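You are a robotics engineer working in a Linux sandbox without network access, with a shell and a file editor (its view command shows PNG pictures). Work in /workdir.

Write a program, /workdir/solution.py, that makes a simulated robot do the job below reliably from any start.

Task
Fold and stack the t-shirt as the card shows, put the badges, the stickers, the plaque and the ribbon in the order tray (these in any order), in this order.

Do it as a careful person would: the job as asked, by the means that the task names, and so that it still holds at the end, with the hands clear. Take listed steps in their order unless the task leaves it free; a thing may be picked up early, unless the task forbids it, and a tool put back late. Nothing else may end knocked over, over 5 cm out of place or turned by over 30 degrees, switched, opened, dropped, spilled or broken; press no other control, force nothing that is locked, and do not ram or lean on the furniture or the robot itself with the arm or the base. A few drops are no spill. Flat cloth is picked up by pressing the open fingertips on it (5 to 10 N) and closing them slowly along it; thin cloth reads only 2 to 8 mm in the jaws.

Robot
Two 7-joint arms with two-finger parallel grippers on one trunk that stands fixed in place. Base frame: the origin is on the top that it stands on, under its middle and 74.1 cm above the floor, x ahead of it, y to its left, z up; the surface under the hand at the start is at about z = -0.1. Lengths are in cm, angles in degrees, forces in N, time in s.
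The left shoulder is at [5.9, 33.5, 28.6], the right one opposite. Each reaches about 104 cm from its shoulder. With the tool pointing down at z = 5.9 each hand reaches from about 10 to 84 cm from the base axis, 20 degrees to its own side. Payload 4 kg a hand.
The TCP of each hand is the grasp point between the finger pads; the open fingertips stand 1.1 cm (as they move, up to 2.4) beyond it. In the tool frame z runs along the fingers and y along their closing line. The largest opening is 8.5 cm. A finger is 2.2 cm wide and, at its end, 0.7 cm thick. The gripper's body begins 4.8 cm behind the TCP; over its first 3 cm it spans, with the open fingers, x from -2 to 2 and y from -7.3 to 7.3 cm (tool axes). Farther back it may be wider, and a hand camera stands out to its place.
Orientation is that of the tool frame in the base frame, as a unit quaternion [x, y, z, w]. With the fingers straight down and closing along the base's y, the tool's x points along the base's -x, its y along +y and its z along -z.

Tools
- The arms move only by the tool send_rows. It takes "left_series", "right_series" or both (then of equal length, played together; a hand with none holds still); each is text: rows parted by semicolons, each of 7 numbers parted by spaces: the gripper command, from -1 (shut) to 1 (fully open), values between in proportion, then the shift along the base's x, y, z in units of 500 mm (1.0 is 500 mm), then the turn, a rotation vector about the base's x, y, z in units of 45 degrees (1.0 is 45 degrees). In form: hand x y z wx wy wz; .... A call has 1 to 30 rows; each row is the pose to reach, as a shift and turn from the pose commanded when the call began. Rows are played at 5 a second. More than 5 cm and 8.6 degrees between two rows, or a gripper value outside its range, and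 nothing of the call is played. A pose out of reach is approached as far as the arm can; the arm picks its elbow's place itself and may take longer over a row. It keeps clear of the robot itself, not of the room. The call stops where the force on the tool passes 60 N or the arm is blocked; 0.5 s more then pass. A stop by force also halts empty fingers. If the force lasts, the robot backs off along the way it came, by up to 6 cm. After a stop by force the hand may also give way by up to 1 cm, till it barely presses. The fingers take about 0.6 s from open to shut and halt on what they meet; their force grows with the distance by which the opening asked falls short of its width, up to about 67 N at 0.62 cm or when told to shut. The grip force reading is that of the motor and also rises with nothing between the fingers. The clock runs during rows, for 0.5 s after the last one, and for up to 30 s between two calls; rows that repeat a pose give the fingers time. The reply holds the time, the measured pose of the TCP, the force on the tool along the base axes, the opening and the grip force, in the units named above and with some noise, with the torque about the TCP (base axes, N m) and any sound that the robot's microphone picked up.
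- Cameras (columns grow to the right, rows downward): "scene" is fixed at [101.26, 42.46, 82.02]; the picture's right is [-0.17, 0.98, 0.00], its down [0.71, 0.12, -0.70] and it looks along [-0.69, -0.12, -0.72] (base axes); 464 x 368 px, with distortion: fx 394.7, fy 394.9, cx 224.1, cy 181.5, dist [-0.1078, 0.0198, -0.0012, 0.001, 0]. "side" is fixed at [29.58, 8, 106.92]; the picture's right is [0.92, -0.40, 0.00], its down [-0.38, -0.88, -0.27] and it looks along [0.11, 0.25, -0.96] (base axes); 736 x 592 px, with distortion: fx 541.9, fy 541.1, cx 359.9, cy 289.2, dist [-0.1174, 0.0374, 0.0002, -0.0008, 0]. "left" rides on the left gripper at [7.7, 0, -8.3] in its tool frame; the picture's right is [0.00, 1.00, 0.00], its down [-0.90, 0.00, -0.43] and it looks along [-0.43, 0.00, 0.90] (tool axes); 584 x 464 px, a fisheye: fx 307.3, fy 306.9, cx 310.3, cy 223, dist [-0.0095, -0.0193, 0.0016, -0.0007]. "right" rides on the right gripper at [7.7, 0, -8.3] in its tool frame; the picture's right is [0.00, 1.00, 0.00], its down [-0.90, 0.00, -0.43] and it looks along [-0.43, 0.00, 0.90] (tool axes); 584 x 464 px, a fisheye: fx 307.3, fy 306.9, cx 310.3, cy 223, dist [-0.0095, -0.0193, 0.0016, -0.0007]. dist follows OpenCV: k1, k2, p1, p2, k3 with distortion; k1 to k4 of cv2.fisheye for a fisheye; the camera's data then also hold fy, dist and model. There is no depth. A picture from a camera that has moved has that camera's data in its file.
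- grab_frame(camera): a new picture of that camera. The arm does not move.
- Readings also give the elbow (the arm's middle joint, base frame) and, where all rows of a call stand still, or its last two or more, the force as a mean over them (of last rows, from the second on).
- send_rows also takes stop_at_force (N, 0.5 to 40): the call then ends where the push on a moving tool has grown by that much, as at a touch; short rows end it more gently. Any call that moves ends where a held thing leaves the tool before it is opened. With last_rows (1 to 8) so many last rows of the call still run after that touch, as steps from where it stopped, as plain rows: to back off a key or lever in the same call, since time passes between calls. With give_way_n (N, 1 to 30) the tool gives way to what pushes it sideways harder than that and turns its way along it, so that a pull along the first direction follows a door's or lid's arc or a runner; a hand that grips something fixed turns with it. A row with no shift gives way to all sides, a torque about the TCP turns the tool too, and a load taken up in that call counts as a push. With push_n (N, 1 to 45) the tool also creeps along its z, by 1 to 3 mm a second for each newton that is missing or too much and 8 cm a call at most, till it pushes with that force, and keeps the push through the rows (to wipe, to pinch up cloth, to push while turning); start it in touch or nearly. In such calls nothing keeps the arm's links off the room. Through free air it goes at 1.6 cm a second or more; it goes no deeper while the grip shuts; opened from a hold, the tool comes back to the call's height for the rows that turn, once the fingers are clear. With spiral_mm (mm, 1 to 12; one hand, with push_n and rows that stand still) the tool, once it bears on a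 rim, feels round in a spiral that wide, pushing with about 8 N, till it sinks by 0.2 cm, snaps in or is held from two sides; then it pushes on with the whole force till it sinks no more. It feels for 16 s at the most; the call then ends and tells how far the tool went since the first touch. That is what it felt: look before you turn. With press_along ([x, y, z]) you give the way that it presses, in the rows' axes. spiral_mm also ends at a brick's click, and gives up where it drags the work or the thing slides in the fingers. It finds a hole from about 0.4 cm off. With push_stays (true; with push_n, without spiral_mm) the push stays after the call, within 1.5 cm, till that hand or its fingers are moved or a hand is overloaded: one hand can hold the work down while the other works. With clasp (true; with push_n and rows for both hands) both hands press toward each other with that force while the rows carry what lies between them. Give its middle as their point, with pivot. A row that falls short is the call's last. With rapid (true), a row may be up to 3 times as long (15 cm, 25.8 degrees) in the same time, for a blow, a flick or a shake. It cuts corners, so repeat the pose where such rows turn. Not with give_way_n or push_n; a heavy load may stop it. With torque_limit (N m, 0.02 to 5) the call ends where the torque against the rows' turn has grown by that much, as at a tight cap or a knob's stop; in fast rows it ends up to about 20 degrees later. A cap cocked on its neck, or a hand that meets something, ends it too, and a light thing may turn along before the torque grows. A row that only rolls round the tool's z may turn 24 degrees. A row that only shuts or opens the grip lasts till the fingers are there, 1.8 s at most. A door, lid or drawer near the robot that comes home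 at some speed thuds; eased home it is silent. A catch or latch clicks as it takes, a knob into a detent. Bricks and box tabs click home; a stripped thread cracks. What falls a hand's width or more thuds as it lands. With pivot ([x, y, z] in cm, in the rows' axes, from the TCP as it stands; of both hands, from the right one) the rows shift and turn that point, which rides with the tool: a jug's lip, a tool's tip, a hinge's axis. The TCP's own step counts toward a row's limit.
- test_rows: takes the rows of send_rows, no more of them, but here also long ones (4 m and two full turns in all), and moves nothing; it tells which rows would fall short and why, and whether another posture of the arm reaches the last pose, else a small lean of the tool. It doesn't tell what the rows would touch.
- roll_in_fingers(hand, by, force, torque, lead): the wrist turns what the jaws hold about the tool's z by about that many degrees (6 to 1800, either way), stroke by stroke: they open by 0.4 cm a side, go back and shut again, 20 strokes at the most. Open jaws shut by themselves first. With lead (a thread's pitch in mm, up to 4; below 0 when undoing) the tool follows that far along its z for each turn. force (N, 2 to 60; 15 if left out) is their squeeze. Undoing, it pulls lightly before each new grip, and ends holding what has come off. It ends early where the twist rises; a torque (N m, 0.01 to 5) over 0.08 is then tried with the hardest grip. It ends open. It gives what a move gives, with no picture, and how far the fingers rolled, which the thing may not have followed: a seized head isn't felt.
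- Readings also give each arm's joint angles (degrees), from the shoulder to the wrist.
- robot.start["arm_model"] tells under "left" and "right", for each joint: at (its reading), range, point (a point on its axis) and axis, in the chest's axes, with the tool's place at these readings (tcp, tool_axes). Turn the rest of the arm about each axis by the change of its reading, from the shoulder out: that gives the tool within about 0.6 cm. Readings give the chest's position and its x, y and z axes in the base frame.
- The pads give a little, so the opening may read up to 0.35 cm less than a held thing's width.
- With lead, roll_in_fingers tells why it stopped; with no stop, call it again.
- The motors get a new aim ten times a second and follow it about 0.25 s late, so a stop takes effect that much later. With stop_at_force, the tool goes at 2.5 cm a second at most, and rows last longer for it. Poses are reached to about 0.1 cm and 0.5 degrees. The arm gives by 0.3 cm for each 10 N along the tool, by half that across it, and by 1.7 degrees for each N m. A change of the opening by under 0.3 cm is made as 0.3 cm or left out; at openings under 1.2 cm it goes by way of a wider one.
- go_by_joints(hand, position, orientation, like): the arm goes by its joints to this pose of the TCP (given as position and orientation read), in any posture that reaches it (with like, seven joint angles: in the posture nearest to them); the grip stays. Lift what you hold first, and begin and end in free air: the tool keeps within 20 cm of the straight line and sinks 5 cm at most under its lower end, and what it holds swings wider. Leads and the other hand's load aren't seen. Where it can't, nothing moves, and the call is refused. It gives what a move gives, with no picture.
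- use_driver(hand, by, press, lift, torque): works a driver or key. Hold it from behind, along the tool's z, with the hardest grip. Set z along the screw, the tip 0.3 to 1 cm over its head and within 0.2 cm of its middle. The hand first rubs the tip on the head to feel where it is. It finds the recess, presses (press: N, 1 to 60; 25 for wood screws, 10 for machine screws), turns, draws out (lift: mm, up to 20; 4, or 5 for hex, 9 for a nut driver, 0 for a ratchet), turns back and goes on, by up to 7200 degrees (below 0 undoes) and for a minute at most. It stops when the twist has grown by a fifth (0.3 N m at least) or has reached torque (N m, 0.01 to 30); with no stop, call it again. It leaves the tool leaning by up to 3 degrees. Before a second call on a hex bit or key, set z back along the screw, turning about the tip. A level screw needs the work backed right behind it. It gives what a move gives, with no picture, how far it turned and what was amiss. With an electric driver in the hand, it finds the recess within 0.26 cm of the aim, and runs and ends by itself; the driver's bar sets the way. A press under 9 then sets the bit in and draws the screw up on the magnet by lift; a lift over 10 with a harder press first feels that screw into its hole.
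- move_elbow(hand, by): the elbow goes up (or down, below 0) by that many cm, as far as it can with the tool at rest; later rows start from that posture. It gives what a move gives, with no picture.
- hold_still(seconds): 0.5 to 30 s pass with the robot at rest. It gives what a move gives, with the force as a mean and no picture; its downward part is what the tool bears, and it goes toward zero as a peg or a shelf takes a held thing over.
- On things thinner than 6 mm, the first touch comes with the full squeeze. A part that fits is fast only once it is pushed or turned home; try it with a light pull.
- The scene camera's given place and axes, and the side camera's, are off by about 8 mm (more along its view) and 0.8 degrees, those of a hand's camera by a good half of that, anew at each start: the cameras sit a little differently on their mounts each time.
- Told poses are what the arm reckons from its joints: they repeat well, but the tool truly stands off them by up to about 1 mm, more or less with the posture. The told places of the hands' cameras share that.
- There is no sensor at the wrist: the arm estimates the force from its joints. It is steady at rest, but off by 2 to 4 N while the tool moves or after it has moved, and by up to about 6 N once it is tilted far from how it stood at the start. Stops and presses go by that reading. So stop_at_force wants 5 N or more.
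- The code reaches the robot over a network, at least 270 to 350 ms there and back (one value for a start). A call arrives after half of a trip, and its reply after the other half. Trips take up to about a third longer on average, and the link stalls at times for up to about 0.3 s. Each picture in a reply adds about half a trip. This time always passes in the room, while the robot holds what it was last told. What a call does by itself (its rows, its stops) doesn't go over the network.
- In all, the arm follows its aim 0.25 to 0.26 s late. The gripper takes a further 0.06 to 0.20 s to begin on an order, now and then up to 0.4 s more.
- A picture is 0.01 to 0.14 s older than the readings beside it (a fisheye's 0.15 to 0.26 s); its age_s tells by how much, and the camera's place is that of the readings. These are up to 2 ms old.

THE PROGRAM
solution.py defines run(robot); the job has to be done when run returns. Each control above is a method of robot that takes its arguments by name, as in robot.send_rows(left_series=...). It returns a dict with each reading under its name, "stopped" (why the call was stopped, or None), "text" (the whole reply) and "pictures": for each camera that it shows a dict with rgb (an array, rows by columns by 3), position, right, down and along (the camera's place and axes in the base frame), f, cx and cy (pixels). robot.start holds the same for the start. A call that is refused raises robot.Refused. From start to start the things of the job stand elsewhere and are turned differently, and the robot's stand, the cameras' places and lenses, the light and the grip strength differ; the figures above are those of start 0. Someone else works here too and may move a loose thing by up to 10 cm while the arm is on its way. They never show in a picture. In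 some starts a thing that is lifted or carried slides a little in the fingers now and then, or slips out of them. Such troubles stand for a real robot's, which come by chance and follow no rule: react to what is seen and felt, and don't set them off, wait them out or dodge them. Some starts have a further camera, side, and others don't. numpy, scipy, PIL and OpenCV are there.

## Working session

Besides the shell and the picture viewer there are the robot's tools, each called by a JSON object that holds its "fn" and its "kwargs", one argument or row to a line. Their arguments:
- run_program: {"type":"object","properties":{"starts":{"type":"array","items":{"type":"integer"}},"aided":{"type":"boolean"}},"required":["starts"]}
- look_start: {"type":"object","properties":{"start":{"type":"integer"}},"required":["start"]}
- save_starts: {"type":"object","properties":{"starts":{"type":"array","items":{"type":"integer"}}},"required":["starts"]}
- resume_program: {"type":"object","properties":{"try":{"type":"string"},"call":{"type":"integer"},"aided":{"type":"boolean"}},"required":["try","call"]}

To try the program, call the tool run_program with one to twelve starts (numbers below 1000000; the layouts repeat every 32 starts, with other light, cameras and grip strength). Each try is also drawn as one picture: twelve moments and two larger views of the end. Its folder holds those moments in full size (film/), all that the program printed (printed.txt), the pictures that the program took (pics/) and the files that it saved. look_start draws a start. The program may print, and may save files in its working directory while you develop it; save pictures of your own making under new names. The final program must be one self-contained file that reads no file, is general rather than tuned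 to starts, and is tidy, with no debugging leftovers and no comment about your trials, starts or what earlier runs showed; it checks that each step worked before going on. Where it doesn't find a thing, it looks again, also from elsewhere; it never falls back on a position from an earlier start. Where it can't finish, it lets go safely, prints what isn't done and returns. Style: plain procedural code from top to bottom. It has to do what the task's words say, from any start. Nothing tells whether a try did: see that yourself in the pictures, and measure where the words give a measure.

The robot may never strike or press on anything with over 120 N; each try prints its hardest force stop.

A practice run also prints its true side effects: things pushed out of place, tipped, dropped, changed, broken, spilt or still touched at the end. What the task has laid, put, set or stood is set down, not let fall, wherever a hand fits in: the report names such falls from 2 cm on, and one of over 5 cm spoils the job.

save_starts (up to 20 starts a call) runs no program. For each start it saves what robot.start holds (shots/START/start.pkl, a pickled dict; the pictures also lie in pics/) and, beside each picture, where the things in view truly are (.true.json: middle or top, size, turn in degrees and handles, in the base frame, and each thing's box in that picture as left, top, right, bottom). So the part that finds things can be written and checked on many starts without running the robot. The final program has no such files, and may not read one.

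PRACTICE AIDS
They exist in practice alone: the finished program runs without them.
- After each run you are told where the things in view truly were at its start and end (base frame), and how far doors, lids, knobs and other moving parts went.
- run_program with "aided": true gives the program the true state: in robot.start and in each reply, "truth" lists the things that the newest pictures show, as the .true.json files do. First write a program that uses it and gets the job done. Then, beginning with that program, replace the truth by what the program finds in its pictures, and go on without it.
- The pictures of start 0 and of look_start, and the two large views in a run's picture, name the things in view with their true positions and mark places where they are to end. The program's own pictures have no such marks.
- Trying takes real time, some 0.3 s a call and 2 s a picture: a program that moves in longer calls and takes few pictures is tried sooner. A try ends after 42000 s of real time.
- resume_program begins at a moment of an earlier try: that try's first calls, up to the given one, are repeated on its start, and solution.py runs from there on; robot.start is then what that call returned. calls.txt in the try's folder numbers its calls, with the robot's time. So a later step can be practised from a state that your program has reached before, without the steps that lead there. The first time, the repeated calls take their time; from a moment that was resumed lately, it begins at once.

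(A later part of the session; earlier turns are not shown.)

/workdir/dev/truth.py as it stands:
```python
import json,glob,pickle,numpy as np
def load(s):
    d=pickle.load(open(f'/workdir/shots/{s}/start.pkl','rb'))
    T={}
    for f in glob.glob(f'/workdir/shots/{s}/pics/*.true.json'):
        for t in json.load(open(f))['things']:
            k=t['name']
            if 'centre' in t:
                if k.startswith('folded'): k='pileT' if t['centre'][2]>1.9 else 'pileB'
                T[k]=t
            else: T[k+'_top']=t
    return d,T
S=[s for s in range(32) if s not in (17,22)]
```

```bash
cd /workdir; ls; ls dev runs; cat dev/p1_motion.py
```

```text
__pycache__
dev
pics
runs
shots
solution.py
start0
dev:
a.png
b.png
c.png
cam.py
dbg.py
e1.py
e2.py
e3.py
e4.py
e5.py
fake.py
kin.py
lib0.py
m1.png
m2.png
m3.png
m4.png
mk.sh
montage.py
o.png
p1_motion.py
truth.py
view.py

runs:
002_start1
004_start1
005_start1
005_start14
005_start20
005_start30
005_start5
005_start7
006_start1
006_start129
006_start161
006_start33
006_start65
006_start97
007_start1
007_start129
007_start161
007_start193
007_start225
007_start257
007_start289
007_start321
007_start33
007_start353
007_start65
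007_start97
import itertools

import cv2
import numpy as np
from scipy import ndimage, optimize
from scipy.spatial import cKDTree
from scipy.spatial.transform import Rotation

# Lengths are in cm and angles in degrees, in the base frame.
# A hand's pose is [x, y, z, yaw, lean_x, lean_y]: the point between the shut fingertips, the turn of the
# hand about the vertical (not wrapped, so that it tells the wrist's winding) and its lean as a rotation vector.
HANDS = ("left", "right")
SHOULDER = {"left": np.array([6.0, 33.0, 28.55]), "right": np.array([6.0, -33.0, 28.55])}
UPPER_ARM, FOREARM, WRIST_TO_TIP, TCP_TO_TIP = 42.08, 31.44, 33.35, 2.4
FULLY_OPEN = 8.5
UP = np.array([0.0, 0.0, 1.0])
CAMERA_PLACE = np.array([7.7, 0.0, -10.7])
CAMERA_AXES = np.array([[0, 1, 0], [-0.9027, 0, -0.4302], [-0.4302, 0, 0.9027]])
# Balls (x, y, z, radius) that cover a hand, in the tool's axes, from the fingertips.
HAND_BALLS = np.array([
    [0, 0, -2.6, 2.2], [0, 3.6, -7.5, 2.7], [0, -3.6, -7.5, 2.7], [0, 0, -12, 4.4], [0, 0, -17.5, 4.6],
    [0, 0, -23, 4.6], [0, 0, -28, 4.8], [0, 0, -33.3, 5.6], [8.3, 0, -11, 2.8], [-4.2, 0, -10.5, 2.4],
    [5.2, 2.2, -18, 3.0], [5.2, -2.2, -18, 3.0]])
ARM_SHARES = np.array([0.25, 0.5, 0.75, 1.0])
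BALL_RADII = np.r_[HAND_BALLS[:, 3], [5.0, 5.0, 5.2, 6.5], [6.0, 6.0, 6.0]]
# Rods (one end, other end, radius): the robot's camera post and the columns of its arms.
POST = [([0, 0, 0], [0, 0, 9], 6.0), ([0, 0, 9], [-24, 0, 100], 2.5)]
COLUMN = {h: ([6, SHOULDER[h][1], 0], [6, SHOULDER[h][1], 29], 6.3) for h in HANDS}

now = {}
room = {}


def unit(v):
    return np.asarray(v, float) / np.linalg.norm(v)


def heading(v):
    return np.degrees(np.arctan2(v[1], v[0]))


def toward(angle):
    return np.array([np.cos(np.radians(angle)), np.sin(np.radians(angle)), 0.0])


def wrap(angle):
    return (angle + 180) % 360 - 180


def other(hand):
    return "left" if hand == "right" else "right"


# ---------------------------------------------------------------- arm geometry

def tool_axes(poses):
    """The tool's x, y and z axes as columns, for an array of poses."""
    poses = np.asarray(poses, float)
    flat = poses.reshape(-1, 6)
    c, s, o = np.cos(np.radians(flat[:, 3])), np.sin(np.radians(flat[:, 3])), np.zeros(len(flat))
    upright = np.stack([-c, -s, o, -s, c, o, o, o, o - 1], -1).reshape(-1, 3, 3)
    lean = Rotation.from_rotvec(np.radians(np.c_[flat[:, 4:], o])).as_matrix()
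    return (lean @ upright).reshape(poses.shape[:-1] + (3, 3))


def posture(hand, poses):
    """For the elbow-up posture: shoulder-to-wrist distance, the three wrist angles and the balls' centres."""
    poses = np.asarray(poses, float)
    axes = tool_axes(poses)
    wrist = poses[..., :3] - WRIST_TO_TIP * axes[..., 2]
    w = wrist - SHOULDER[hand]
    bearing, out, span = np.arctan2(w[..., 1], w[..., 0]), np.hypot(w[..., 0], w[..., 1]), np.linalg.norm(w, axis=-1)
    bend = np.arccos(np.clip((span ** 2 - UPPER_ARM ** 2 - FOREARM ** 2) / (2 * UPPER_ARM * FOREARM), -1, 1))
    rise = np.arctan2(out, w[..., 2]) - np.arctan2(FOREARM * np.sin(bend), UPPER_ARM + FOREARM * np.cos(bend))
    ahead = np.stack([np.cos(bearing), np.sin(bearing), 0 * bearing], -1)
    aside = np.stack([-np.sin(bearing), np.cos(bearing), 0 * bearing], -1)
    along = lambda a: ahead * np.sin(a)[..., None] + UP * np.cos(a)[..., None]
    elbow = SHOULDER[hand] + UPPER_ARM * along(rise)
    forearm, z = along(rise + bend), axes[..., 2]
    dot = lambda a, b: (a * b).sum(-1)
    swing = np.degrees(np.arctan2(dot(z, aside), dot(z, along(rise + bend + np.pi / 2))))
    flex = np.degrees(np.arccos(np.clip(dot(z, forearm), -1, 1)))
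    roll = np.degrees(np.arctan2(-dot(axes[..., 1], forearm), dot(axes[..., 0], forearm)))
    wound = np.degrees(bearing) + 180 - poses[..., 3] - swing * np.cos(np.radians(flex))
    roll = wound + wrap(roll - wound)
    balls = np.concatenate([
        poses[..., None, :3] + HAND_BALLS[:, :3] @ np.swapaxes(axes, -1, -2),
        wrist[..., None, :] + ARM_SHARES[:, None] * (elbow - wrist)[..., None, :],
        SHOULDER[hand] + ARM_SHARES[:3, None] * (elbow - SHOULDER[hand])[..., None, :]], -2)
    return span, swing, flex, roll, balls


def rod_distance(points, rod):
    a, b = np.array(rod[0], float), np.array(rod[1], float)
    share = np.clip((points - a) @ (b - a) / ((b - a) @ (b - a)), 0, 1)
    return np.linalg.norm(points - a - share[..., None] * (b - a), axis=-1) - rod[2]


def room_distance(points):
    """Distance of points from the card, the wall behind it and the low things on the table."""
    gap = np.full(points.shape[:-1], 99.0)
    height = points[..., 2] - room["table"]
    if "card" in room:
        middle, facing, half = room["card"]
        front = (points - middle) @ facing
        beside = np.abs((points - middle) @ np.cross(UP, facing)) - half
        parts = np.stack([(front + 0.3 * height - 1) * 0.96, beside, height - 29], -1)
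        gap = np.linalg.norm(np.maximum(parts, 0), axis=-1) + np.minimum(parts.max(-1), 0)
    if "wall" in room:
        gap = np.minimum(gap, (points - room["wall"][0]) @ room["wall"][1])
    for rod in room.get("things", {}).values():
        gap = np.minimum(gap, rod_distance(points, rod))
    return gap


def strain(hand, poses):
    """How badly poses suit an arm (0: well; over 1: out of reach or touching), and its balls' centres."""
    span, swing, flex, roll, balls = posture(hand, poses)
    over = lambda value, free, limit: np.maximum((value - free) / (limit - free), 0) ** 2
    bad = over(span, 69.5, 72.5) + over(span, 28.5, 26) + over(flex, 108, 115) + over(flex, 16, 6)
    bad = bad + over(np.abs(swing), 60, 85) + over(np.abs(roll), 150, 168)
    gap = room_distance(balls)
    for rod in POST + [COLUMN[other(hand)]]:
        gap = np.minimum(gap, rod_distance(balls, rod))
    count = len(HAND_BALLS)
    gap[..., :count] = np.minimum(gap[..., :count], rod_distance(balls[..., :count, :], COLUMN[hand]))
    gap[..., 1:] = np.minimum(gap[..., 1:], balls[..., 1:, 2] - room["table"] + 2)
    return bad + over((gap - BALL_RADII).min(-1), 3.0, 0.5), balls


def crowding(balls, others):
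    """The same measure for the room between the two arms."""
    square = (balls ** 2).sum(-1)[..., :, None] + (others ** 2).sum(-1)[..., None, :] - 2 * balls @ np.swapaxes(others, -1, -2)
    gap = np.sqrt(np.maximum(square, 0)) - BALL_RADII[:, None] - BALL_RADII
    return np.maximum((4.0 - gap.min((-1, -2))) / 2.5, 0) ** 2


def pose_of(hand, position, axes):
    """The pose for a fingertip position and tool axes, wound so that the wrist is within its range."""
    z = axes[:, 2]
    pivot = np.cross(-UP, z)
    lean = pivot / max(np.linalg.norm(pivot), 1e-9) * np.arctan2(np.linalg.norm(pivot), -z[2])
    pose = np.r_[position, heading(Rotation.from_rotvec(-lean).apply(-axes[:, 0])), np.degrees(lean[:2])]
    pose[3] += 360 * np.round(posture(hand, pose)[3] / 360)
    return pose


# ---------------------------------------------------------------- moving

def take_in(reply):
    now["reply"] = reply
    for hand in HANDS:
        axes = Rotation.from_quat(reply[hand + "_orientation"]).as_matrix()
        pose = pose_of(hand, np.array(reply[hand + "_position"]) + TCP_TO_TIP * axes[:, 2], axes)
        roll = reply[hand + "_joint angles"][6] * (1 if hand == "left" else -1)
        pose[3] += 360 * np.round((posture(hand, pose)[3] - roll) / 360)
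        now[hand] = pose
    return reply


def tcp_of(poses):
    return poses[..., :3] - TCP_TO_TIP * tool_axes(poses)[..., 2]


def move(robot, ways, pace=4.6, **options):
    """Takes one or both hands through lists of (pose, opening) of equal length; an opening of None is kept.
    pace is the most cm a row, one for all legs or one for each. Returns the reply."""
    hands = list(ways)
    count = len(ways[hands[0]])
    rows = {h: [np.r_[now[h], now["opening"][h]]] for h in hands}
    for leg, most in enumerate(np.broadcast_to(pace, count)):
        ends, steps = {}, 1
        for h in hands:
            pose, opening = ways[h][leg]
            ends[h] = np.r_[pose, rows[h][-1][6] if opening is None else opening]
            change = ends[h] - rows[h][-1]
            lean = np.linalg.norm(change[4:6])
            shift = np.linalg.norm(change[:3]) + TCP_TO_TIP * np.radians(lean)
            turn = np.hypot(change[3], lean) + 0.3 * min(abs(change[3]), lean)
            steps = max(steps, int(np.ceil(max(shift / most, turn / 7.9))))
        for h in hands:
            rows[h] += list(np.linspace(rows[h][-1], ends[h], steps + 1)[1:])
    for first in range(1, len(rows[hands[0]]), 30):
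        series = {}
        for h in hands:
            part = np.array(rows[h][first:first + 30])
            origin = now[h]
            shifts = (tcp_of(part[:, :6]) - tcp_of(origin)) / 50
            turns = Rotation.from_matrix(tool_axes(part[:, :6]) @ tool_axes(origin).T).as_rotvec(degrees=True) / 45
            table = np.c_[np.clip(2 * part[:, 6] / FULLY_OPEN - 1, -1, 1), shifts, turns]
            series[h + "_series"] = ";".join(" ".join(f"{v:.5f}" for v in row) for row in table)
            now["opening"][h] = part[-1, 6]
        reply = take_in(robot.send_rows(**series, **options))
        if reply["stopped"]:
            break
    return reply


def raised(pose, by):
    return pose + np.r_[UP * by, 0, 0, 0]


def route_strain(routes):
    """The worst strain and the length of routes, given as {hand: array (routes, corners, 6)} for both hands."""
    shares = np.linspace(0, 1, 13)[:, None]
    bad, balls, length = 0, {}, 0
    for h, corners in routes.items():
        legs = np.diff(corners, axis=1)
        poses = (corners[:, :-1, None] + shares * legs[:, :, None]).reshape(len(corners), -1, 6)
        worst, balls[h] = strain(h, poses)
        bad = bad + np.maximum(worst - np.maximum(worst[:, :1], worst[:, -1:]) * 0.9, 0)
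        length = length + np.maximum(np.linalg.norm(legs[..., :3], axis=-1), 0.6 * np.linalg.norm(legs[..., 3:], axis=-1)).sum(1)
    close = crowding(balls["left"], balls["right"])
    return (bad + np.maximum(close - np.maximum(close[:, :1], close[:, -1:]) * 0.9, 0)).max(1), length


def find_route(goals, floor):
    """Corners of a free way for both hands to their goals, with the fingertips above floor; None if there is none."""
    dice = np.random.default_rng(0)
    ends = {h: np.array([now[h], goals.get(h, now[h])]) for h in HANDS}
    for vias, count, spread, movers in [(0, 1, 0, goals), (1, 60, 0.6, goals), (2, 150, 1, goals), (2, 300, 1, HANDS), (3, 500, 1.3, HANDS)]:
        routes = {}
        for h, (a, b) in ends.items():
            shares = np.sort(dice.uniform(-0.3, 1.3, (count, vias, 6)).clip(0, 1), axis=1)
            middle = a + shares * (b - a)
            if h in movers:
                middle = middle + spread * dice.normal(size=middle.shape) * dice.uniform(size=(count, 1, 1)) * [14, 14, 10, 30, 15, 15]
                middle[..., 2] = np.maximum(middle[..., 2], floor)
            routes[h] = np.concatenate([np.tile(a, (count, 1, 1)), middle, np.tile(b, (count, 1, 1))], 1)
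        bad, length = route_strain(routes)
        best = np.argmin(bad * 100 + length)
        if bad[best] < 0.6:
            return {h: routes[h][best, 1:] for h in HANDS}
    return None


def travel(robot, goals, opening=None, clear=14):
    """Takes empty hands through free air to their goals. Returns whether they arrived."""
    route = find_route(goals, room["table"] + clear)
    if route is None:
        return False
    movers = [h for h in HANDS if h in goals or np.abs(route[h] - now[h]).max() > 0.01]
    for attempt in range(2):
        ways = {h: [(p, opening if h in goals else None) for p in route[h][-1 if attempt else 0:]] for h in movers}
        if move(robot, ways)["stopped"]:
            return False
        if all(np.linalg.norm((now[h] - goals[h]) * [1, 1, 1, 0.2, 0.2, 0.2]) < 0.8 for h in goals):
            return True
    return False


def plan_stroke(hand, stations, twist=0, avoid=None, coarse=False):
    """Poses for a hand that visits stations (tip, closing direction, wished lean, on the table?) with one grip.
    twist: how far the closing direction may be off. Returns a list of (cost, poses, balls), best first."""
    tips = np.array([s[0] for s in stations], float)
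    closing = np.array([s[1] for s in stations], float)
    closing = closing[0] + np.r_[0, np.cumsum(wrap(np.diff(closing)))]
    wished = np.array([np.cross(UP, s[2])[:2] for s in stations])
    down = np.array([s[3] for s in stations], bool)[:, None]
    natural = heading(tips.mean(0) - SHOULDER[hand]) + 180 - np.mean(closing)
    offs = np.arange(-(twist // 22.5), twist // 22.5 + 1) * 22.5
    options = [(o, o + 90 + 180 * k) for o in offs for k in range(-4, 5) if abs(o + 90 + 180 * k - natural) < 185]
    step = 15 if coarse else 7.5
    sideways, inline = [g.ravel() for g in np.meshgrid(np.arange(-45, 46, step), np.arange(-30, 31, step))]
    poses = np.zeros((len(options), len(tips), len(inline), 6))
    poses[..., :3] = tips[:, None]
    poses[..., 3] = (closing + np.array(options)[:, 1:])[..., None]
    c, s = np.cos(np.radians(poses[..., 3])), np.sin(np.radians(poses[..., 3]))
    poses[..., 4] = wished[:, :1] - s * sideways + c * inline
    poses[..., 5] = wished[:, 1:] + c * sideways + s * inline
    bad, balls = strain(hand, poses)
    if avoid is not None:
        bad = bad + crowding(balls, avoid[:, None])
    cost = 10 * bad + np.where(down, (sideways / 18) ** 2 + (inline / 6) ** 2, (sideways / 40) ** 2 + (inline / 40) ** 2)
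    plans = []
    for k, (off, _) in enumerate(options):
        pick = np.arange(len(tips)), cost[k].argmin(1)
        plans.append((cost[k][pick].max() + cost[k][pick].mean() + (off / 45) ** 2, poses[k][pick], balls[k][pick]))
    return sorted(plans, key=lambda plan: plan[0])


def plan_pair(tracks, twist=0, coarse=False):
    """Plans two strokes of equal length that are made together, with whichever hands suit them.
    Returns (cost, {hand: poses}, {hand: index of its track})."""
    best = None
    for order in ((0, 1), (1, 0)):
        index = dict(zip(HANDS, order))
        alone = {h: plan_stroke(h, tracks[index[h]], twist, coarse=coarse) for h in HANDS}
        if best and alone["left"][0][0] + alone["right"][0][0] > best[0]:
            continue
        for a, b in itertools.product(alone["left"][:4], alone["right"][:4]):
            cost = a[0] + b[0] + 10 * crowding(a[2], b[2]).max()
            if best is None or cost < best[0]:
                best = cost, {"left": a[1], "right": b[1]}, index
    if not coarse:
        plans, index = dict(best[1]), best[2]
        for h in HANDS * 2:
            plans[h] = plan_stroke(h, tracks[index[h]], twist, posture(other(h), plans[other(h)])[4])[0][1]
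        balls = {h: posture(h, plans[h])[4] for h in HANDS}
        cost = sum(min(plan_stroke(h, tracks[index[h]], twist, balls[other(h)]), key=lambda plan: plan[0])[0] for h in HANDS)
        if cost < best[0]:
            best = cost, plans, index
    return best


def plan_single(track, twist=0, coarse=False):
    """Plans one stroke with whichever hand suits it. Returns (cost, {hand: poses})."""
    plans = {h: plan_stroke(h, track, twist, coarse=coarse)[0] for h in HANDS}
    hand = min(HANDS, key=lambda h: plans[h][0])
    return plans[hand][0], {hand: plans[hand][1]}


def camera_poses(hand, place, target, yaws):
    """Poses that put a hand's camera at place, looking at target."""
    poses, along = [], unit(np.asarray(target) - place)
    for yaw in yaws:
        down = unit(toward(yaw) - along * (toward(yaw) @ along))
        axes = np.array([np.cross(down, along), down, along]).T @ CAMERA_AXES
        poses.append(pose_of(hand, place - axes @ CAMERA_PLACE, axes))
    return np.array(poses)


def parking(hand, busy, away_from):
    """A pose at which a hand is clear of the other arm's poses (busy) and of the view down on a place."""
    reach, bearing, height, turn = [g.ravel() for g in np.meshgrid([28, 36, 44], np.arange(-100, 101, 12.5), [22, 36], [-90, 0, 90])]
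    poses = np.zeros((len(reach) + 1, 6))
    poses[:-1, :3] = SHOULDER[hand] * [1, 1, 0] + reach[:, None] * np.array([toward(b) for b in bearing]) + UP * height[:, None]
    poses[:-1, 3] = bearing + 180 + turn
    poses[-1] = now[hand]
    bad, balls = strain(hand, poses)
    bad = bad + crowding(balls[:, None], posture(other(hand), busy)[4][None]).max(1)
    over = np.linalg.norm(balls[:, :len(HAND_BALLS), :2] - away_from[:2], axis=-1).min(1)
    way = np.linalg.norm((poses - now[hand]) * [1, 1, 1, 0.4, 0.4, 0.4], axis=1)
    return poses[np.argmin(30 * bad + np.maximum(34 - over, 0) + 0.04 * way + 50 * (poses[:, 2] < room["table"] + 13))]
```

```bash
cd /workdir; cat dev/dbg.py; cat dev/e5.py; cat dev/mk.sh; cat dev/fake.py
```

```text
import re, os, time, builtins
NUM = int(re.findall(r'start(\d+)', os.getcwd())[-1]) if 'start' in os.getcwd() else 0
LOG = open('log.txt', 'w'); T0 = time.time()
np.set_printoptions(precision=1, suppress=True, linewidth=170)
def print(*a, **k):
    builtins.print(*a, file=LOG, flush=True)
def show(tag=''):
    r = now['reply']
    print(f"[{time.time()-T0:.0f}s t={r['time']}] {tag}", *[f"{h[0]}: {now[h]} Fz{r[h+'_ft_force'][2]} w{r[h+'_width']} g{r[h+'_gripper_force']:.0f}" for h in HANDS], r['stopped'] or '')
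def tee(r):
    for t in r.get('truth', []):
        if t['name'] == 'green t-shirt': return t
def say(robot, tag, cam='scene'):
    r = robot.grab_frame(camera=cam); t = tee(r)
    show(tag)
    if t: print('   ', t['own_corners'], 'neck', t['neck'], 'open', t['lies_open'], 'top', t['top_z'])
    return t
O = np.zeros(3)
def look(robot, c, tag, height=44):
    best = None
    for h in HANDS:
        for yaw in range(0, 360, 30):
            P = camera_poses(h, c - toward(yaw) * 2 + UP * height, c + toward(yaw) * 8, [yaw])
            cost = 10 * strain(h, P)[0][0] + np.linalg.norm((P[0] - now[h]) * [1, 1, 1, .4, .4, .4]) * .01
            if best is None or cost < best[0]: best = cost, h, P
    _, h, P = best
    ok = travel(robot, {h: P[0], other(h): parking(other(h), P, c)}, FULLY_OPEN)
    if not ok: show('look travel failed')
    return say(robot, tag, h)
def seat(pose):
    z = tool_axes(pose)[:, 0]
    return raised(pose, 1.0 * abs(z[2]))
def take(robot, plans, inward, w, lift=2.0):
    goals = {h: raised(p[0], 9) for h, p in plans.items()}
    if len(plans) == 1:
        h = list(plans)[0]
        goals[other(h)] = parking(other(h), np.r_[plans[h], [goals[h]]], plans[h][:, :3].mean(0))
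    if not travel(robot, goals, w): show('take travel failed')
    ways = {}
    for h, p in plans.items():
        b = seat(p[0]); at = lambda s, dz: b + np.r_[-inward[h] * s * w / 2 + UP * dz, 0, 0, 0]
        ways[h] = [(at(1, 1.3), w), (at(1, -.12), w), (at(1, -.15), w), (at(.72, -.15), w * .72), (at(1.3 / w, -.12), 1.3), (at(0, -.09), 0), (at(0, -.05), 0), (at(0, 0), 0), (at(0, lift), 0)]
    move(robot, ways); show('taken')
def let_go(robot, away, w=2.0):
    hs = list(away)
    at = lambda h, s, dz: now[h] + np.r_[away[h] * s + UP * dz, 0, 0, 0]
    move(robot, {h: [(at(h, .1, 0), w), (at(h, .5, 0), w), (at(h, 1, .1), w), (at(h, 3, 1.5), w), (at(h, 4, 11), w)] for h in hs}, pace=[4, 4, 4, 1.5, 4.5]); show('let go')
def arc(p0, p1, closing, lean, end=.7, high=.36):
    d = p1 - p0; L = np.linalg.norm(d)
    return [(p0, closing, O, True)] + [(p0 + d * s + UP * (end + L * high * z), closing, unit(d) * -lean * k, False) for s, z, k in [(.12, .55, 0), (.4, 1, .3), (.72, .8, .7), (.95, .25, 1), (1, 0, 1)]]
def fold(robot, tracks, w, tag):
    if len(tracks) == 2: cost, plans, idx = plan_pair(tracks)
    else:
        cost, plans = plan_single(tracks[0]); idx = {h: 0 for h in plans}
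    print(tag, 'cost', round(cost, 1), idx)
    inward = {h: unit((tracks[i][-1][0] - tracks[i][0][0]) * [1, 1, 0]) for h, i in idx.items()}
    take(robot, plans, inward, w, 1.0)
    move(robot, {h: [(seat(q), 0) for q in p[1:]] for h, p in plans.items()}, pace=3); say(robot, tag + ' held')
    let_go(robot, inward)
def run(robot):
    take_in(robot.start); now['opening'] = {h: FULLY_OPEN for h in HANDS}
    k = NUM // 32
    T = {t['name']: t for t in robot.start['truth'] if 'centre' in t}
    pile = max((t for t in robot.start['truth'] if t['name'].startswith('folded')), key=lambda t: t['centre'][2])
    z0 = room['table'] = T['badges']['foot_top_z'][0]
    room['card'] = (np.array([55.5, -19, 0]), unit([-1, -.08, 0]), 20); room['wall'] = (np.array([70, 0, 0]), np.array([-1, 0, 0]))
    flat = lambda p: np.array([p[0], p[1], z0])
    t = tee(robot.start); c = flat(t['centre']); A, B = flat(t['own_corners'][2]), flat(t['own_corners'][3])
    def lay(starts, closings, hem, v, span, hang, drag, lean):
        side = np.cross(v, UP)
        tracks = []
        for p, cl, s in zip(starts, closings, (1, -1)):
            e = hem + side * s * span / 2; a = heading(v)
            a = cl + (a - cl + 90) % 180 - 90 if False else a
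            tracks.append([(p, cl, O, True), (p + UP * 15, cl, O, False)] + [(e + v * x + UP * z, cl + turn, -v * lean * q, False) for x, z, q, turn in [(hang * .3, hang + 6, 0, TURN), (-drag, hang + 4, 0, TURN), (-drag + 1, hang + .5, 0, TURN), (hang * .5, hang * .5 - drag * .3, .5, TURN), (hang - 1, 2, 1, TURN), (hang, .8, 1, TURN)]])
        return tracks
    global TURN
    TURN = 0
    ia, ib = unit(c - A), unit(c - B)
    tr = lay([B + ib * 2, A + ia * 2.5], [heading(ib), heading(ia)], np.array([49, -2, z0]), np.array([-1., 0, 0]), 36, 26.5, 3, 0)
    for s, a in zip(tr, (ib, ia)):
        for i in range(2, len(s)): s[i] = (s[i][0], heading(a) + wrap(90 - heading(B - A)), s[i][2], False)
    cost, plans, idx = plan_pair(tr); print('lay1', cost, idx)
    take(robot, plans, {h: (ib, ia)[i] for h, i in idx.items()}, 4)
    move(robot, {h: [(q, 0) for q in p[1:]] for h, p in plans.items()}, pace=4); say(robot, 'laid')
    let_go(robot, {h: np.array([-1., 0, 0]) for h in plans}, 3)
    t = look(robot, np.array([35, -2, z0]), 'lay1')
    H = sorted((flat(p) for p in t['own_corners'][:2]), key=lambda p: -p[1]); side = unit(H[0] - H[1]); v = np.cross(UP, side)
    e = 2.0; w = 3.0
    TURN = wrap(90 - heading(v))
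    tr = lay([H[0] + v * e - side * 1.5, H[1] + v * e + side * 1.5], [heading(v)] * 2, np.array([33.5, 28, z0]), np.array([0, -1., 0]), 26.5, 37, 4, 25)
    # the hands move from the collar's place toward the hem's, so their sides are swapped
    tr = [tr[0][:2] + tr[1][2:], tr[1][:2] + tr[0][2:]]
    cost, plans, idx = plan_pair(tr); print('lay2', cost, idx)
    take(robot, plans, {h: v for h in plans}, w)
    move(robot, {h: [(q, 0) for q in p[1:4]] for h, p in plans.items()}, pace=4.5); say(robot, 'hung'); robot.grab_frame(camera='side')
    move(robot, {h: [(seat(q), 0) for q in p[4:]] for h, p in plans.items()}, pace=3.5); say(robot, 'laid')
    let_go(robot, {h: np.array([0, -1., 0]) for h in plans})
    C = np.array([33.5, 9, z0])
    t = look(robot, C, 'lay2')
    oc = [flat(p) for p in t['own_corners']]; hem = (oc[0] + oc[1]) / 2; v = unit(flat(t['neck']) - hem); u = np.cross(v, UP)
    lean = [0, 35, 35, 35, 35, 0][k]; e = [2, 2, 2, 2, 1.4, 2][k]; w = [3, 3, 3, 3, 2.5, 3][k]
    for s in (1, -1):
        hc = max(oc[:2], key=lambda p: s * p @ u); sl = max(oc[2:], key=lambda p: s * p @ u)
        tracks = []
        for p in (sl - s * u * (e + .5) - v * .3, hc - s * u * e + v * 1.6):
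            tracks.append(arc(p, p - 2 * s * u * (s * (p - hem) @ u - 9.0), heading(u), lean))
        for group in {0: [tracks], 1: [tracks], 4: [tracks], 2: [tracks[:1], tracks[1:]], 5: [tracks[:1], tracks[1:]], 3: [tracks[1:], tracks[:1]]}[k]:
            fold(robot, group, w, 'side')
            t = look(robot, C, 'side', 40)
        oc = [flat(p) for p in t['own_corners']]
    L = (flat(t['neck']) - hem) @ v
    fold(robot, [arc(hem + v * 2.2 + u * s * 7, hem + v * (L - 3) + u * s * 7, heading(v), 35, 1.3, .42) for s in (1, -1)], 3.5, 'hem')
    t = look(robot, C + v * 10, 'hem', 32)
    top = flat(t['neck'])
    pc = np.array(pile['corners']); P = flat(pile['centre']); pv = np.array([1., 0, 0])
    ends = sorted(pc, key=lambda p: p[0]); pv = unit(flat(ends[2] + ends[3] - ends[0] - ends[1]) * [1, 1, 0])
    g = top - v * 3.5; a = heading(v); b = heading(-pv)
    end = P + pv * 5.5
    best = None
    for b2 in (a + (b - a) % 360, a + (b - a) % 360 - 360):
        st = [(g, a, O, True), (g - v * 6 + UP * 12, a, O, False), (g - v * 10 + UP * 26, a + (b2 - a) / 3, O, False), ((g + end) / 2 + UP * 26, a + (b2 - a) * 2 / 3, O, False), (end - pv * 16 + UP * 24, b2, -pv * 30, False), (end - pv * 16 + UP * 20.5, b2, -pv * 30, False), (end - pv * 1 + UP * 6.5, b2, -pv * 45, False), (end + UP * 5.2, b2, -pv * 45, False)]
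        cost, p, _ = plan_stroke('right', st)[0]
        if best is None or cost < best[0]: best = cost, p
    print('transfer', best)
    take(robot, {'right': best[1]}, {'right': -v}, 5)
    move(robot, {'right': [(q, 0) for q in best[1][1:5]]}, pace=4); say(robot, 'hung'); robot.grab_frame(camera='side')
    move(robot, {'right': [(seat(q), 0) for q in best[1][5:]]}, pace=3); say(robot, 'laid')
    let_go(robot, {'right': pv}, 3)
    look(robot, P, 'end', 32)
#!/bin/bash
cd /workdir/dev; cat "$@" > ../solution.py; python3 -m py_compile ../solution.py
import sys, numpy as np
from truth import load
from scipy.spatial.transform import Rotation as R
class Fake:
    class Refused(Exception): pass
    def __init__(s, n, truth=None):
        d, T = load(n); s.start = d; s.r = dict(d); d['truth'] = list(T.values()); s.truth = truth; s.n = 0; s.rows = 0
    def send_rows(s, **k):
        s.r = dict(s.r)
        for h in ('left', 'right'):
            if h + '_series' in k:
                a = np.array([r.split() for r in k[h + '_series'].split(';')], float); assert len(a) <= 30
                P = np.r_[np.zeros((1, 3)), a[:, 1:4] * 50]; Q = R.from_rotvec(np.r_[np.zeros((1, 3)), a[:, 4:] * 45], degrees=True)
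                assert np.linalg.norm(np.diff(P, axis=0), axis=1).max() < 5, 'step'
                assert np.degrees((Q[1:] * Q[:-1].inv()).magnitude()).max() < 8.6, 'turn'
                s.r[h + '_position'] = s.r[h + '_position'] + P[-1]; q = Q[-1] * R.from_quat(s.r[h + '_orientation']); s.r[h + '_orientation'] = q.as_quat()
                M = q.as_matrix(); g = s.g
                roll = g['posture'](h, g['pose_of'](h, s.r[h + '_position'] + 2.4 * M[:, 2], M))[3]
                s.r[h + '_joint angles'] = [0] * 6 + [roll * (1 if h == 'left' else -1)]
                s.r[h + '_width'] = max(.4, (a[-1, 0] + 1) * 4.25)
        s.r['time'] = round(s.r['time'] + len(a) * .2 + .8, 1)
        return s.r
    def grab_frame(s, camera):
        return dict(s.start, truth=s.truth(s) if s.truth else s.start['truth'])
```

{"fn": "run_program", "kwargs": {
  "starts": [11,43,75,107,139,171],
  "aided": true
}}

```text
start 11: the program ran to its end; ended at 127 s after 49 calls; force stops 1, the hardest at 63 N; side effects: none; picture: runs/008_start11/film.png
truly, at the start (base frame, cm): green t-shirt middle [29.7, -10.0, 3.2], its own corners (two of the hem, then the upper outer ends) [[22.7, -13.8, 0.1], [28.9, -10.0, 0.1], [38.3, -16.9, 0.1], [21.5, -5.4, 0.1]], the middle of its top edge [38.2, -8.6, 0.5], 20% lying open; badges middle [31.2, -39.1, 1.4], turned 3.0 degrees; order tray top [49.3, -44.0, 0.4], turned -87.0 degrees; stickers middle [35.2, -47.8, 1.5], turned -79.0 degrees; plaque middle [33.4, -57.1, 1.0], turned -25.0 degrees; ribbon middle [23.8, -64.1, 1.3], turned -82.0 degrees; order tray middle [49.3, -44.0, 1.4], turned -87.0 degrees; folded green t-shirt middle [13.1, -50.8, 3.0]; folded green t-shirt middle [13.5, -50.1, 1.0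]
truly, at the end (base frame, cm): green t-shirt middle [14.9, -50.7, 5.2], its own corners (two of the hem, then the upper outer ends) [[29.6, -47.8, 0.6], [24.8, -53.2, 5.4], [1.8, -64.4, 1.0], [14.6, -49.3, 7.8]], the middle of its top edge [19.8, -49.9, 6.4], 29% lying open; badges middle [31.2, -39.1, 1.4], turned 3.0 degrees; order tray top [49.3, -44.0, 0.4], turned -87.0 degrees; stickers middle [35.2, -47.8, 1.5], turned -79.0 degrees; plaque middle [33.4, -57.1, 1.0], turned -25.0 degrees; ribbon middle [23.8, -64.1, 1.3], turned -82.0 degrees; folded green t-shirt middle [13.2, -50.7, 2.8]; folded green t-shirt middle [13.6, -50.0, 0.9]; order tray middle [49.3, -44.0, 1.4], turned -87.0 degrees

start 43: the program ran to its end; ended at 127 s after 49 calls; force stops 0; side effects: tee is still touched; picture: runs/008_start43/film.png
truly, at the start (base frame, cm): green t-shirt middle [29.7, -10.0, 3.2], its own corners (two of the hem, then the upper outer ends) [[22.7, -13.8, 0.1], [28.9, -10.0, 0.1], [38.3, -16.9, 0.1], [21.5, -5.4, 0.1]], the middle of its top edge [38.2, -8.6, 0.5], 20% lying open; badges middle [31.3, -39.1, 1.4], turned 3.0 degrees; order tray top [49.4, -43.9, 0.4], turned -87.0 degrees; stickers middle [35.2, -47.8, 1.5], turned -79.0 degrees; plaque middle [33.4, -57.0, 1.0], turned -25.0 degrees; ribbon middle [23.9, -64.1, 1.3], turned -82.0 degrees; order tray middle [49.4, -43.9, 1.4], turned -87.0 degrees; folded green t-shirt middle [13.1, -50.7, 3.0]; folded green t-shirt middle [13.6, -50.1, 1.0]
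truly, at the end (base frame, cm): green t-shirt middle [19.1, -23.6, 1.8], its own corners (two of the hem, then the upper outer ends) [[16.6, -32.7, 0.1], [23.9, -32.8, 0.1], [20.9, -18.1, 2.1], [18.0, -15.6, 1.0]], the middle of its top edge [29.0, -12.5, 0.3], 29% lying open; badges middle [31.3, -39.1, 1.4], turned 3.0 degrees; order tray top [49.4, -43.9, 0.4], turned -87.0 degrees; stickers middle [35.2, -47.8, 1.5], turned -79.0 degrees; plaque middle [33.4, -57.0, 1.0], turned -25.0 degrees; ribbon middle [23.9, -64.1, 1.3], turned -82.0 degrees; folded green t-shirt middle [13.1, -50.7, 3.0]; folded green t-shirt middle [13.6, -50.1, 1.0]

start 75: the program crashed; ended at 52 s after 19 calls; force stops 0; side effects: tee is still touched; picture: runs/008_start75/film.png
truly, at the start (base frame, cm): green t-shirt middle [29.7, -10.0, 3.2], its own corners (two of the hem, then the upper outer ends) [[22.7, -13.8, 0.1], [28.9, -10.0, 0.1], [38.3, -16.9, 0.1], [21.5, -5.4, 0.1]], the middle of its top edge [38.2, -8.6, 0.5], 20% lying open; badges middle [31.3, -39.1, 1.4], turned 3.0 degrees; order tray top [49.4, -43.9, 0.4], turned -87.0 degrees; stickers middle [35.2, -47.8, 1.5], turned -79.0 degrees; plaque middle [33.4, -57.0, 1.0], turned -25.0 degrees; ribbon middle [23.9, -64.1, 1.3], turned -82.0 degrees; folded green t-shirt middle [13.1, -50.7, 3.0]; folded green t-shirt middle [13.6, -50.1, 1.0]
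truly, at the end (base frame, cm): green t-shirt middle [40.0, 10.0, 8.4], its own corners (two of the hem, then the upper outer ends) [[43.4, 15.2, 35.9], [45.2, 20.0, 3.7], [37.0, -10.3, 0.8], [40.3, 24.3, 4.6]], the middle of its top edge [36.7, 7.5, 1.7], 22% lying open; badges middle [31.3, -39.1, 1.4], turned 3.0 degrees; order tray top [49.4, -43.9, 0.4], turned -87.0 degrees; stickers middle [35.2, -47.8, 1.5], turned -79.0 degrees; plaque middle [33.4, -57.0, 1.0], turned -25.0 degrees; ribbon middle [23.9, -64.1, 1.3], turned -82.0 degrees
Traceback (most recent call last):
  File "solution.py", line 443, in run
    fold(robot, group, w, 'side')
    ~~~~^^^^^^^^^^^^^^^^^^^^^^^^^
  File "solution.py", line 391, in fold
    take(robot, plans, inward, w, 1.0)
    ~~~~^^^^^^^^^^^^^^^^^^^^^^^^^^^^^^
  File "solution.py", line 377, in take
    move(robot, ways); show('taken')
    ~~~~^^^^^^^^^^^^^
  File "solution.py", line 193, in move
    reply = take_in(robot.send_rows(**series, **options))
                    ~~~~~~~~~~~~~~~^^^^^^^^^^^^^^^^^^^^^
Refused: row 1 steps farther than a row can; nothing moved

start 107: the program ran to its end; ended at 165 s after 63 calls; force stops 0; side effects: tee is still touched; picture: runs/008_start107/film.png
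truly, at the start (base frame, cm): green t-shirt middle [29.7, -10.0, 3.2], its own corners (two of the hem, then the upper outer ends) [[22.7, -13.8, 0.1], [28.9, -10.0, 0.1], [38.3, -16.9, 0.1], [21.5, -5.4, 0.1]], the middle of its top edge [38.2, -8.6, 0.5], 20% lying open; badges middle [31.3, -39.1, 1.4], turned 3.0 degrees; order tray top [49.4, -43.9, 0.4], turned -87.0 degrees; stickers middle [35.2, -47.8, 1.5], turned -79.0 degrees; plaque middle [33.4, -57.0, 1.0], turned -25.0 degrees; ribbon middle [23.9, -64.1, 1.3], turned -82.0 degrees; order tray middle [49.4, -43.9, 1.4], turned -87.0 degrees; folded green t-shirt middle [13.1, -50.7, 3.0]
truly, at the end (base frame, cm): green t-shirt middle [19.4, -22.2, 1.6], its own corners (two of the hem, then the upper outer ends) [[19.5, -33.7, 0.7], [24.6, -31.4, 0.1], [16.6, -15.4, 1.0], [17.6, -17.6, 0.8]], the middle of its top edge [30.2, -11.2, 0.3], 32% lying open; badges middle [31.3, -39.1, 1.4], turned 3.0 degrees; order tray top [49.4, -43.9, 0.4], turned -87.0 degrees; stickers middle [35.2, -47.8, 1.5], turned -79.0 degrees; plaque middle [33.4, -57.0, 1.0], turned -25.0 degrees; ribbon middle [23.9, -64.1, 1.3], turned -82.0 degrees; folded green t-shirt middle [13.1, -50.7, 3.0]; folded green t-shirt middle [13.6, -50.1, 1.0]

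start 139: the program crashed; ended at 84 s after 35 calls; force stops 0; side effects: pressed on the robot itself with the arm or base; picture: runs/008_start139/film.png
truly, at the start (base frame, cm): green t-shirt middle [29.7, -10.0, 3.2], its own corners (two of the hem, then the upper outer ends) [[22.7, -13.8, 0.1], [28.9, -10.0, 0.1], [38.3, -16.9, 0.1], [21.5, -5.4, 0.1]], the middle of its top edge [38.2, -8.6, 0.5], 20% lying open; badges middle [31.3, -39.1, 1.4], turned 3.0 degrees; order tray top [49.4, -43.9, 0.4], turned -87.0 degrees; stickers middle [35.2, -47.8, 1.5], turned -79.0 degrees; plaque middle [33.4, -57.0, 1.0], turned -25.0 degrees; ribbon middle [23.9, -64.1, 1.3], turned -82.0 degrees; order tray middle [49.4, -43.9, 1.4], turned -87.0 degrees; folded green t-shirt middle [13.1, -50.7, 3.0]; folded green t-shirt middle [13.6, -50.1, 1.0]
truly, at the end (base frame, cm): green t-shirt middle [39.1, 7.5, 1.8], its own corners (two of the hem, then the upper outer ends) [[53.3, 18.8, 0.8], [39.3, -2.1, 3.5], [32.3, -14.9, 1.6], [35.2, 25.6, 1.0]], the middle of its top edge [38.7, 4.6, 2.9], 36% lying open; badges middle [31.3, -39.1, 1.4], turned 3.0 degrees; order tray top [49.4, -43.9, 0.4], turned -87.0 degrees; stickers middle [35.2, -47.8, 1.5], turned -79.0 degrees; plaque middle [33.4, -57.0, 1.0], turned -25.0 degrees; ribbon middle [23.9, -64.1, 1.3], turned -82.0 degrees
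Traceback (most recent call last):
  File "solution.py", line 461, in run
    move(robot, {'right': [(q, 0) for q in best[1][1:5]]}, pace=4); say(robot, 'hung'); robot.grab_frame(camera='side')
    ~~~~^^^^^^^^^^^^^^^^^^^^^^^^^^^^^^^^^^^^^^^^^^^^^^^^^^^^^^^^^^
  File "solution.py", line 193, in move
    reply = take_in(robot.send_rows(**series, **options))
                    ~~~~~~~~~~~~~~~^^^^^^^^^^^^^^^^^^^^^
Refused: row 1 steps farther than a row can; nothing moved

start 171: the program ran to its end; ended at 123 s after 55 calls; force stops 0; side effects: tee is still touched; picture: runs/008_start171/film.png
truly, at the start (base frame, cm): green t-shirt middle [29.7, -10.0, 3.2], its own corners (two of the hem, then the upper outer ends) [[22.7, -13.8, 0.1], [28.9, -10.0, 0.1], [38.3, -16.9, 0.1], [21.5, -5.4, 0.1]], the middle of its top edge [38.2, -8.6, 0.5], 20% lying open; badges middle [31.2, -39.1, 1.4], turned 3.0 degrees; order tray top [49.3, -44.0, 0.4], turned -87.0 degrees; stickers middle [35.2, -47.8, 1.5], turned -79.0 degrees; plaque middle [33.4, -57.1, 1.0], turned -25.0 degrees; ribbon middle [23.8, -64.1, 1.3], turned -82.0 degrees; order tray middle [49.3, -44.0, 1.4], turned -87.0 degrees; folded green t-shirt middle [13.1, -50.8, 3.0]; folded green t-shirt middle [13.5, -50.1, 1.0]
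truly, at the end (base frame, cm): green t-shirt middle [19.5, -32.2, 2.3], its own corners (two of the hem, then the upper outer ends) [[14.5, -30.6, 0.8], [14.2, -26.7, 2.5], [8.1, -28.1, 1.1], [34.2, -30.6, 1.1]], the middle of its top edge [22.5, -23.8, 0.2], 25% lying open; badges middle [31.2, -39.1, 1.4], turned 3.0 degrees; order tray top [49.3, -44.0, 0.4], turned -87.0 degrees; stickers middle [35.2, -47.8, 1.5], turned -79.0 degrees; plaque middle [33.4, -57.1, 1.0], turned -25.0 degrees; ribbon middle [23.8, -64.1, 1.3], turned -82.0 degrees; folded green t-shirt middle [13.1, -50.8, 3.0]; folded green t-shirt middle [13.5, -50.1, 1.0]; order tray middle [49.3, -44.0, 1.4], turned -87.0 degrees
```

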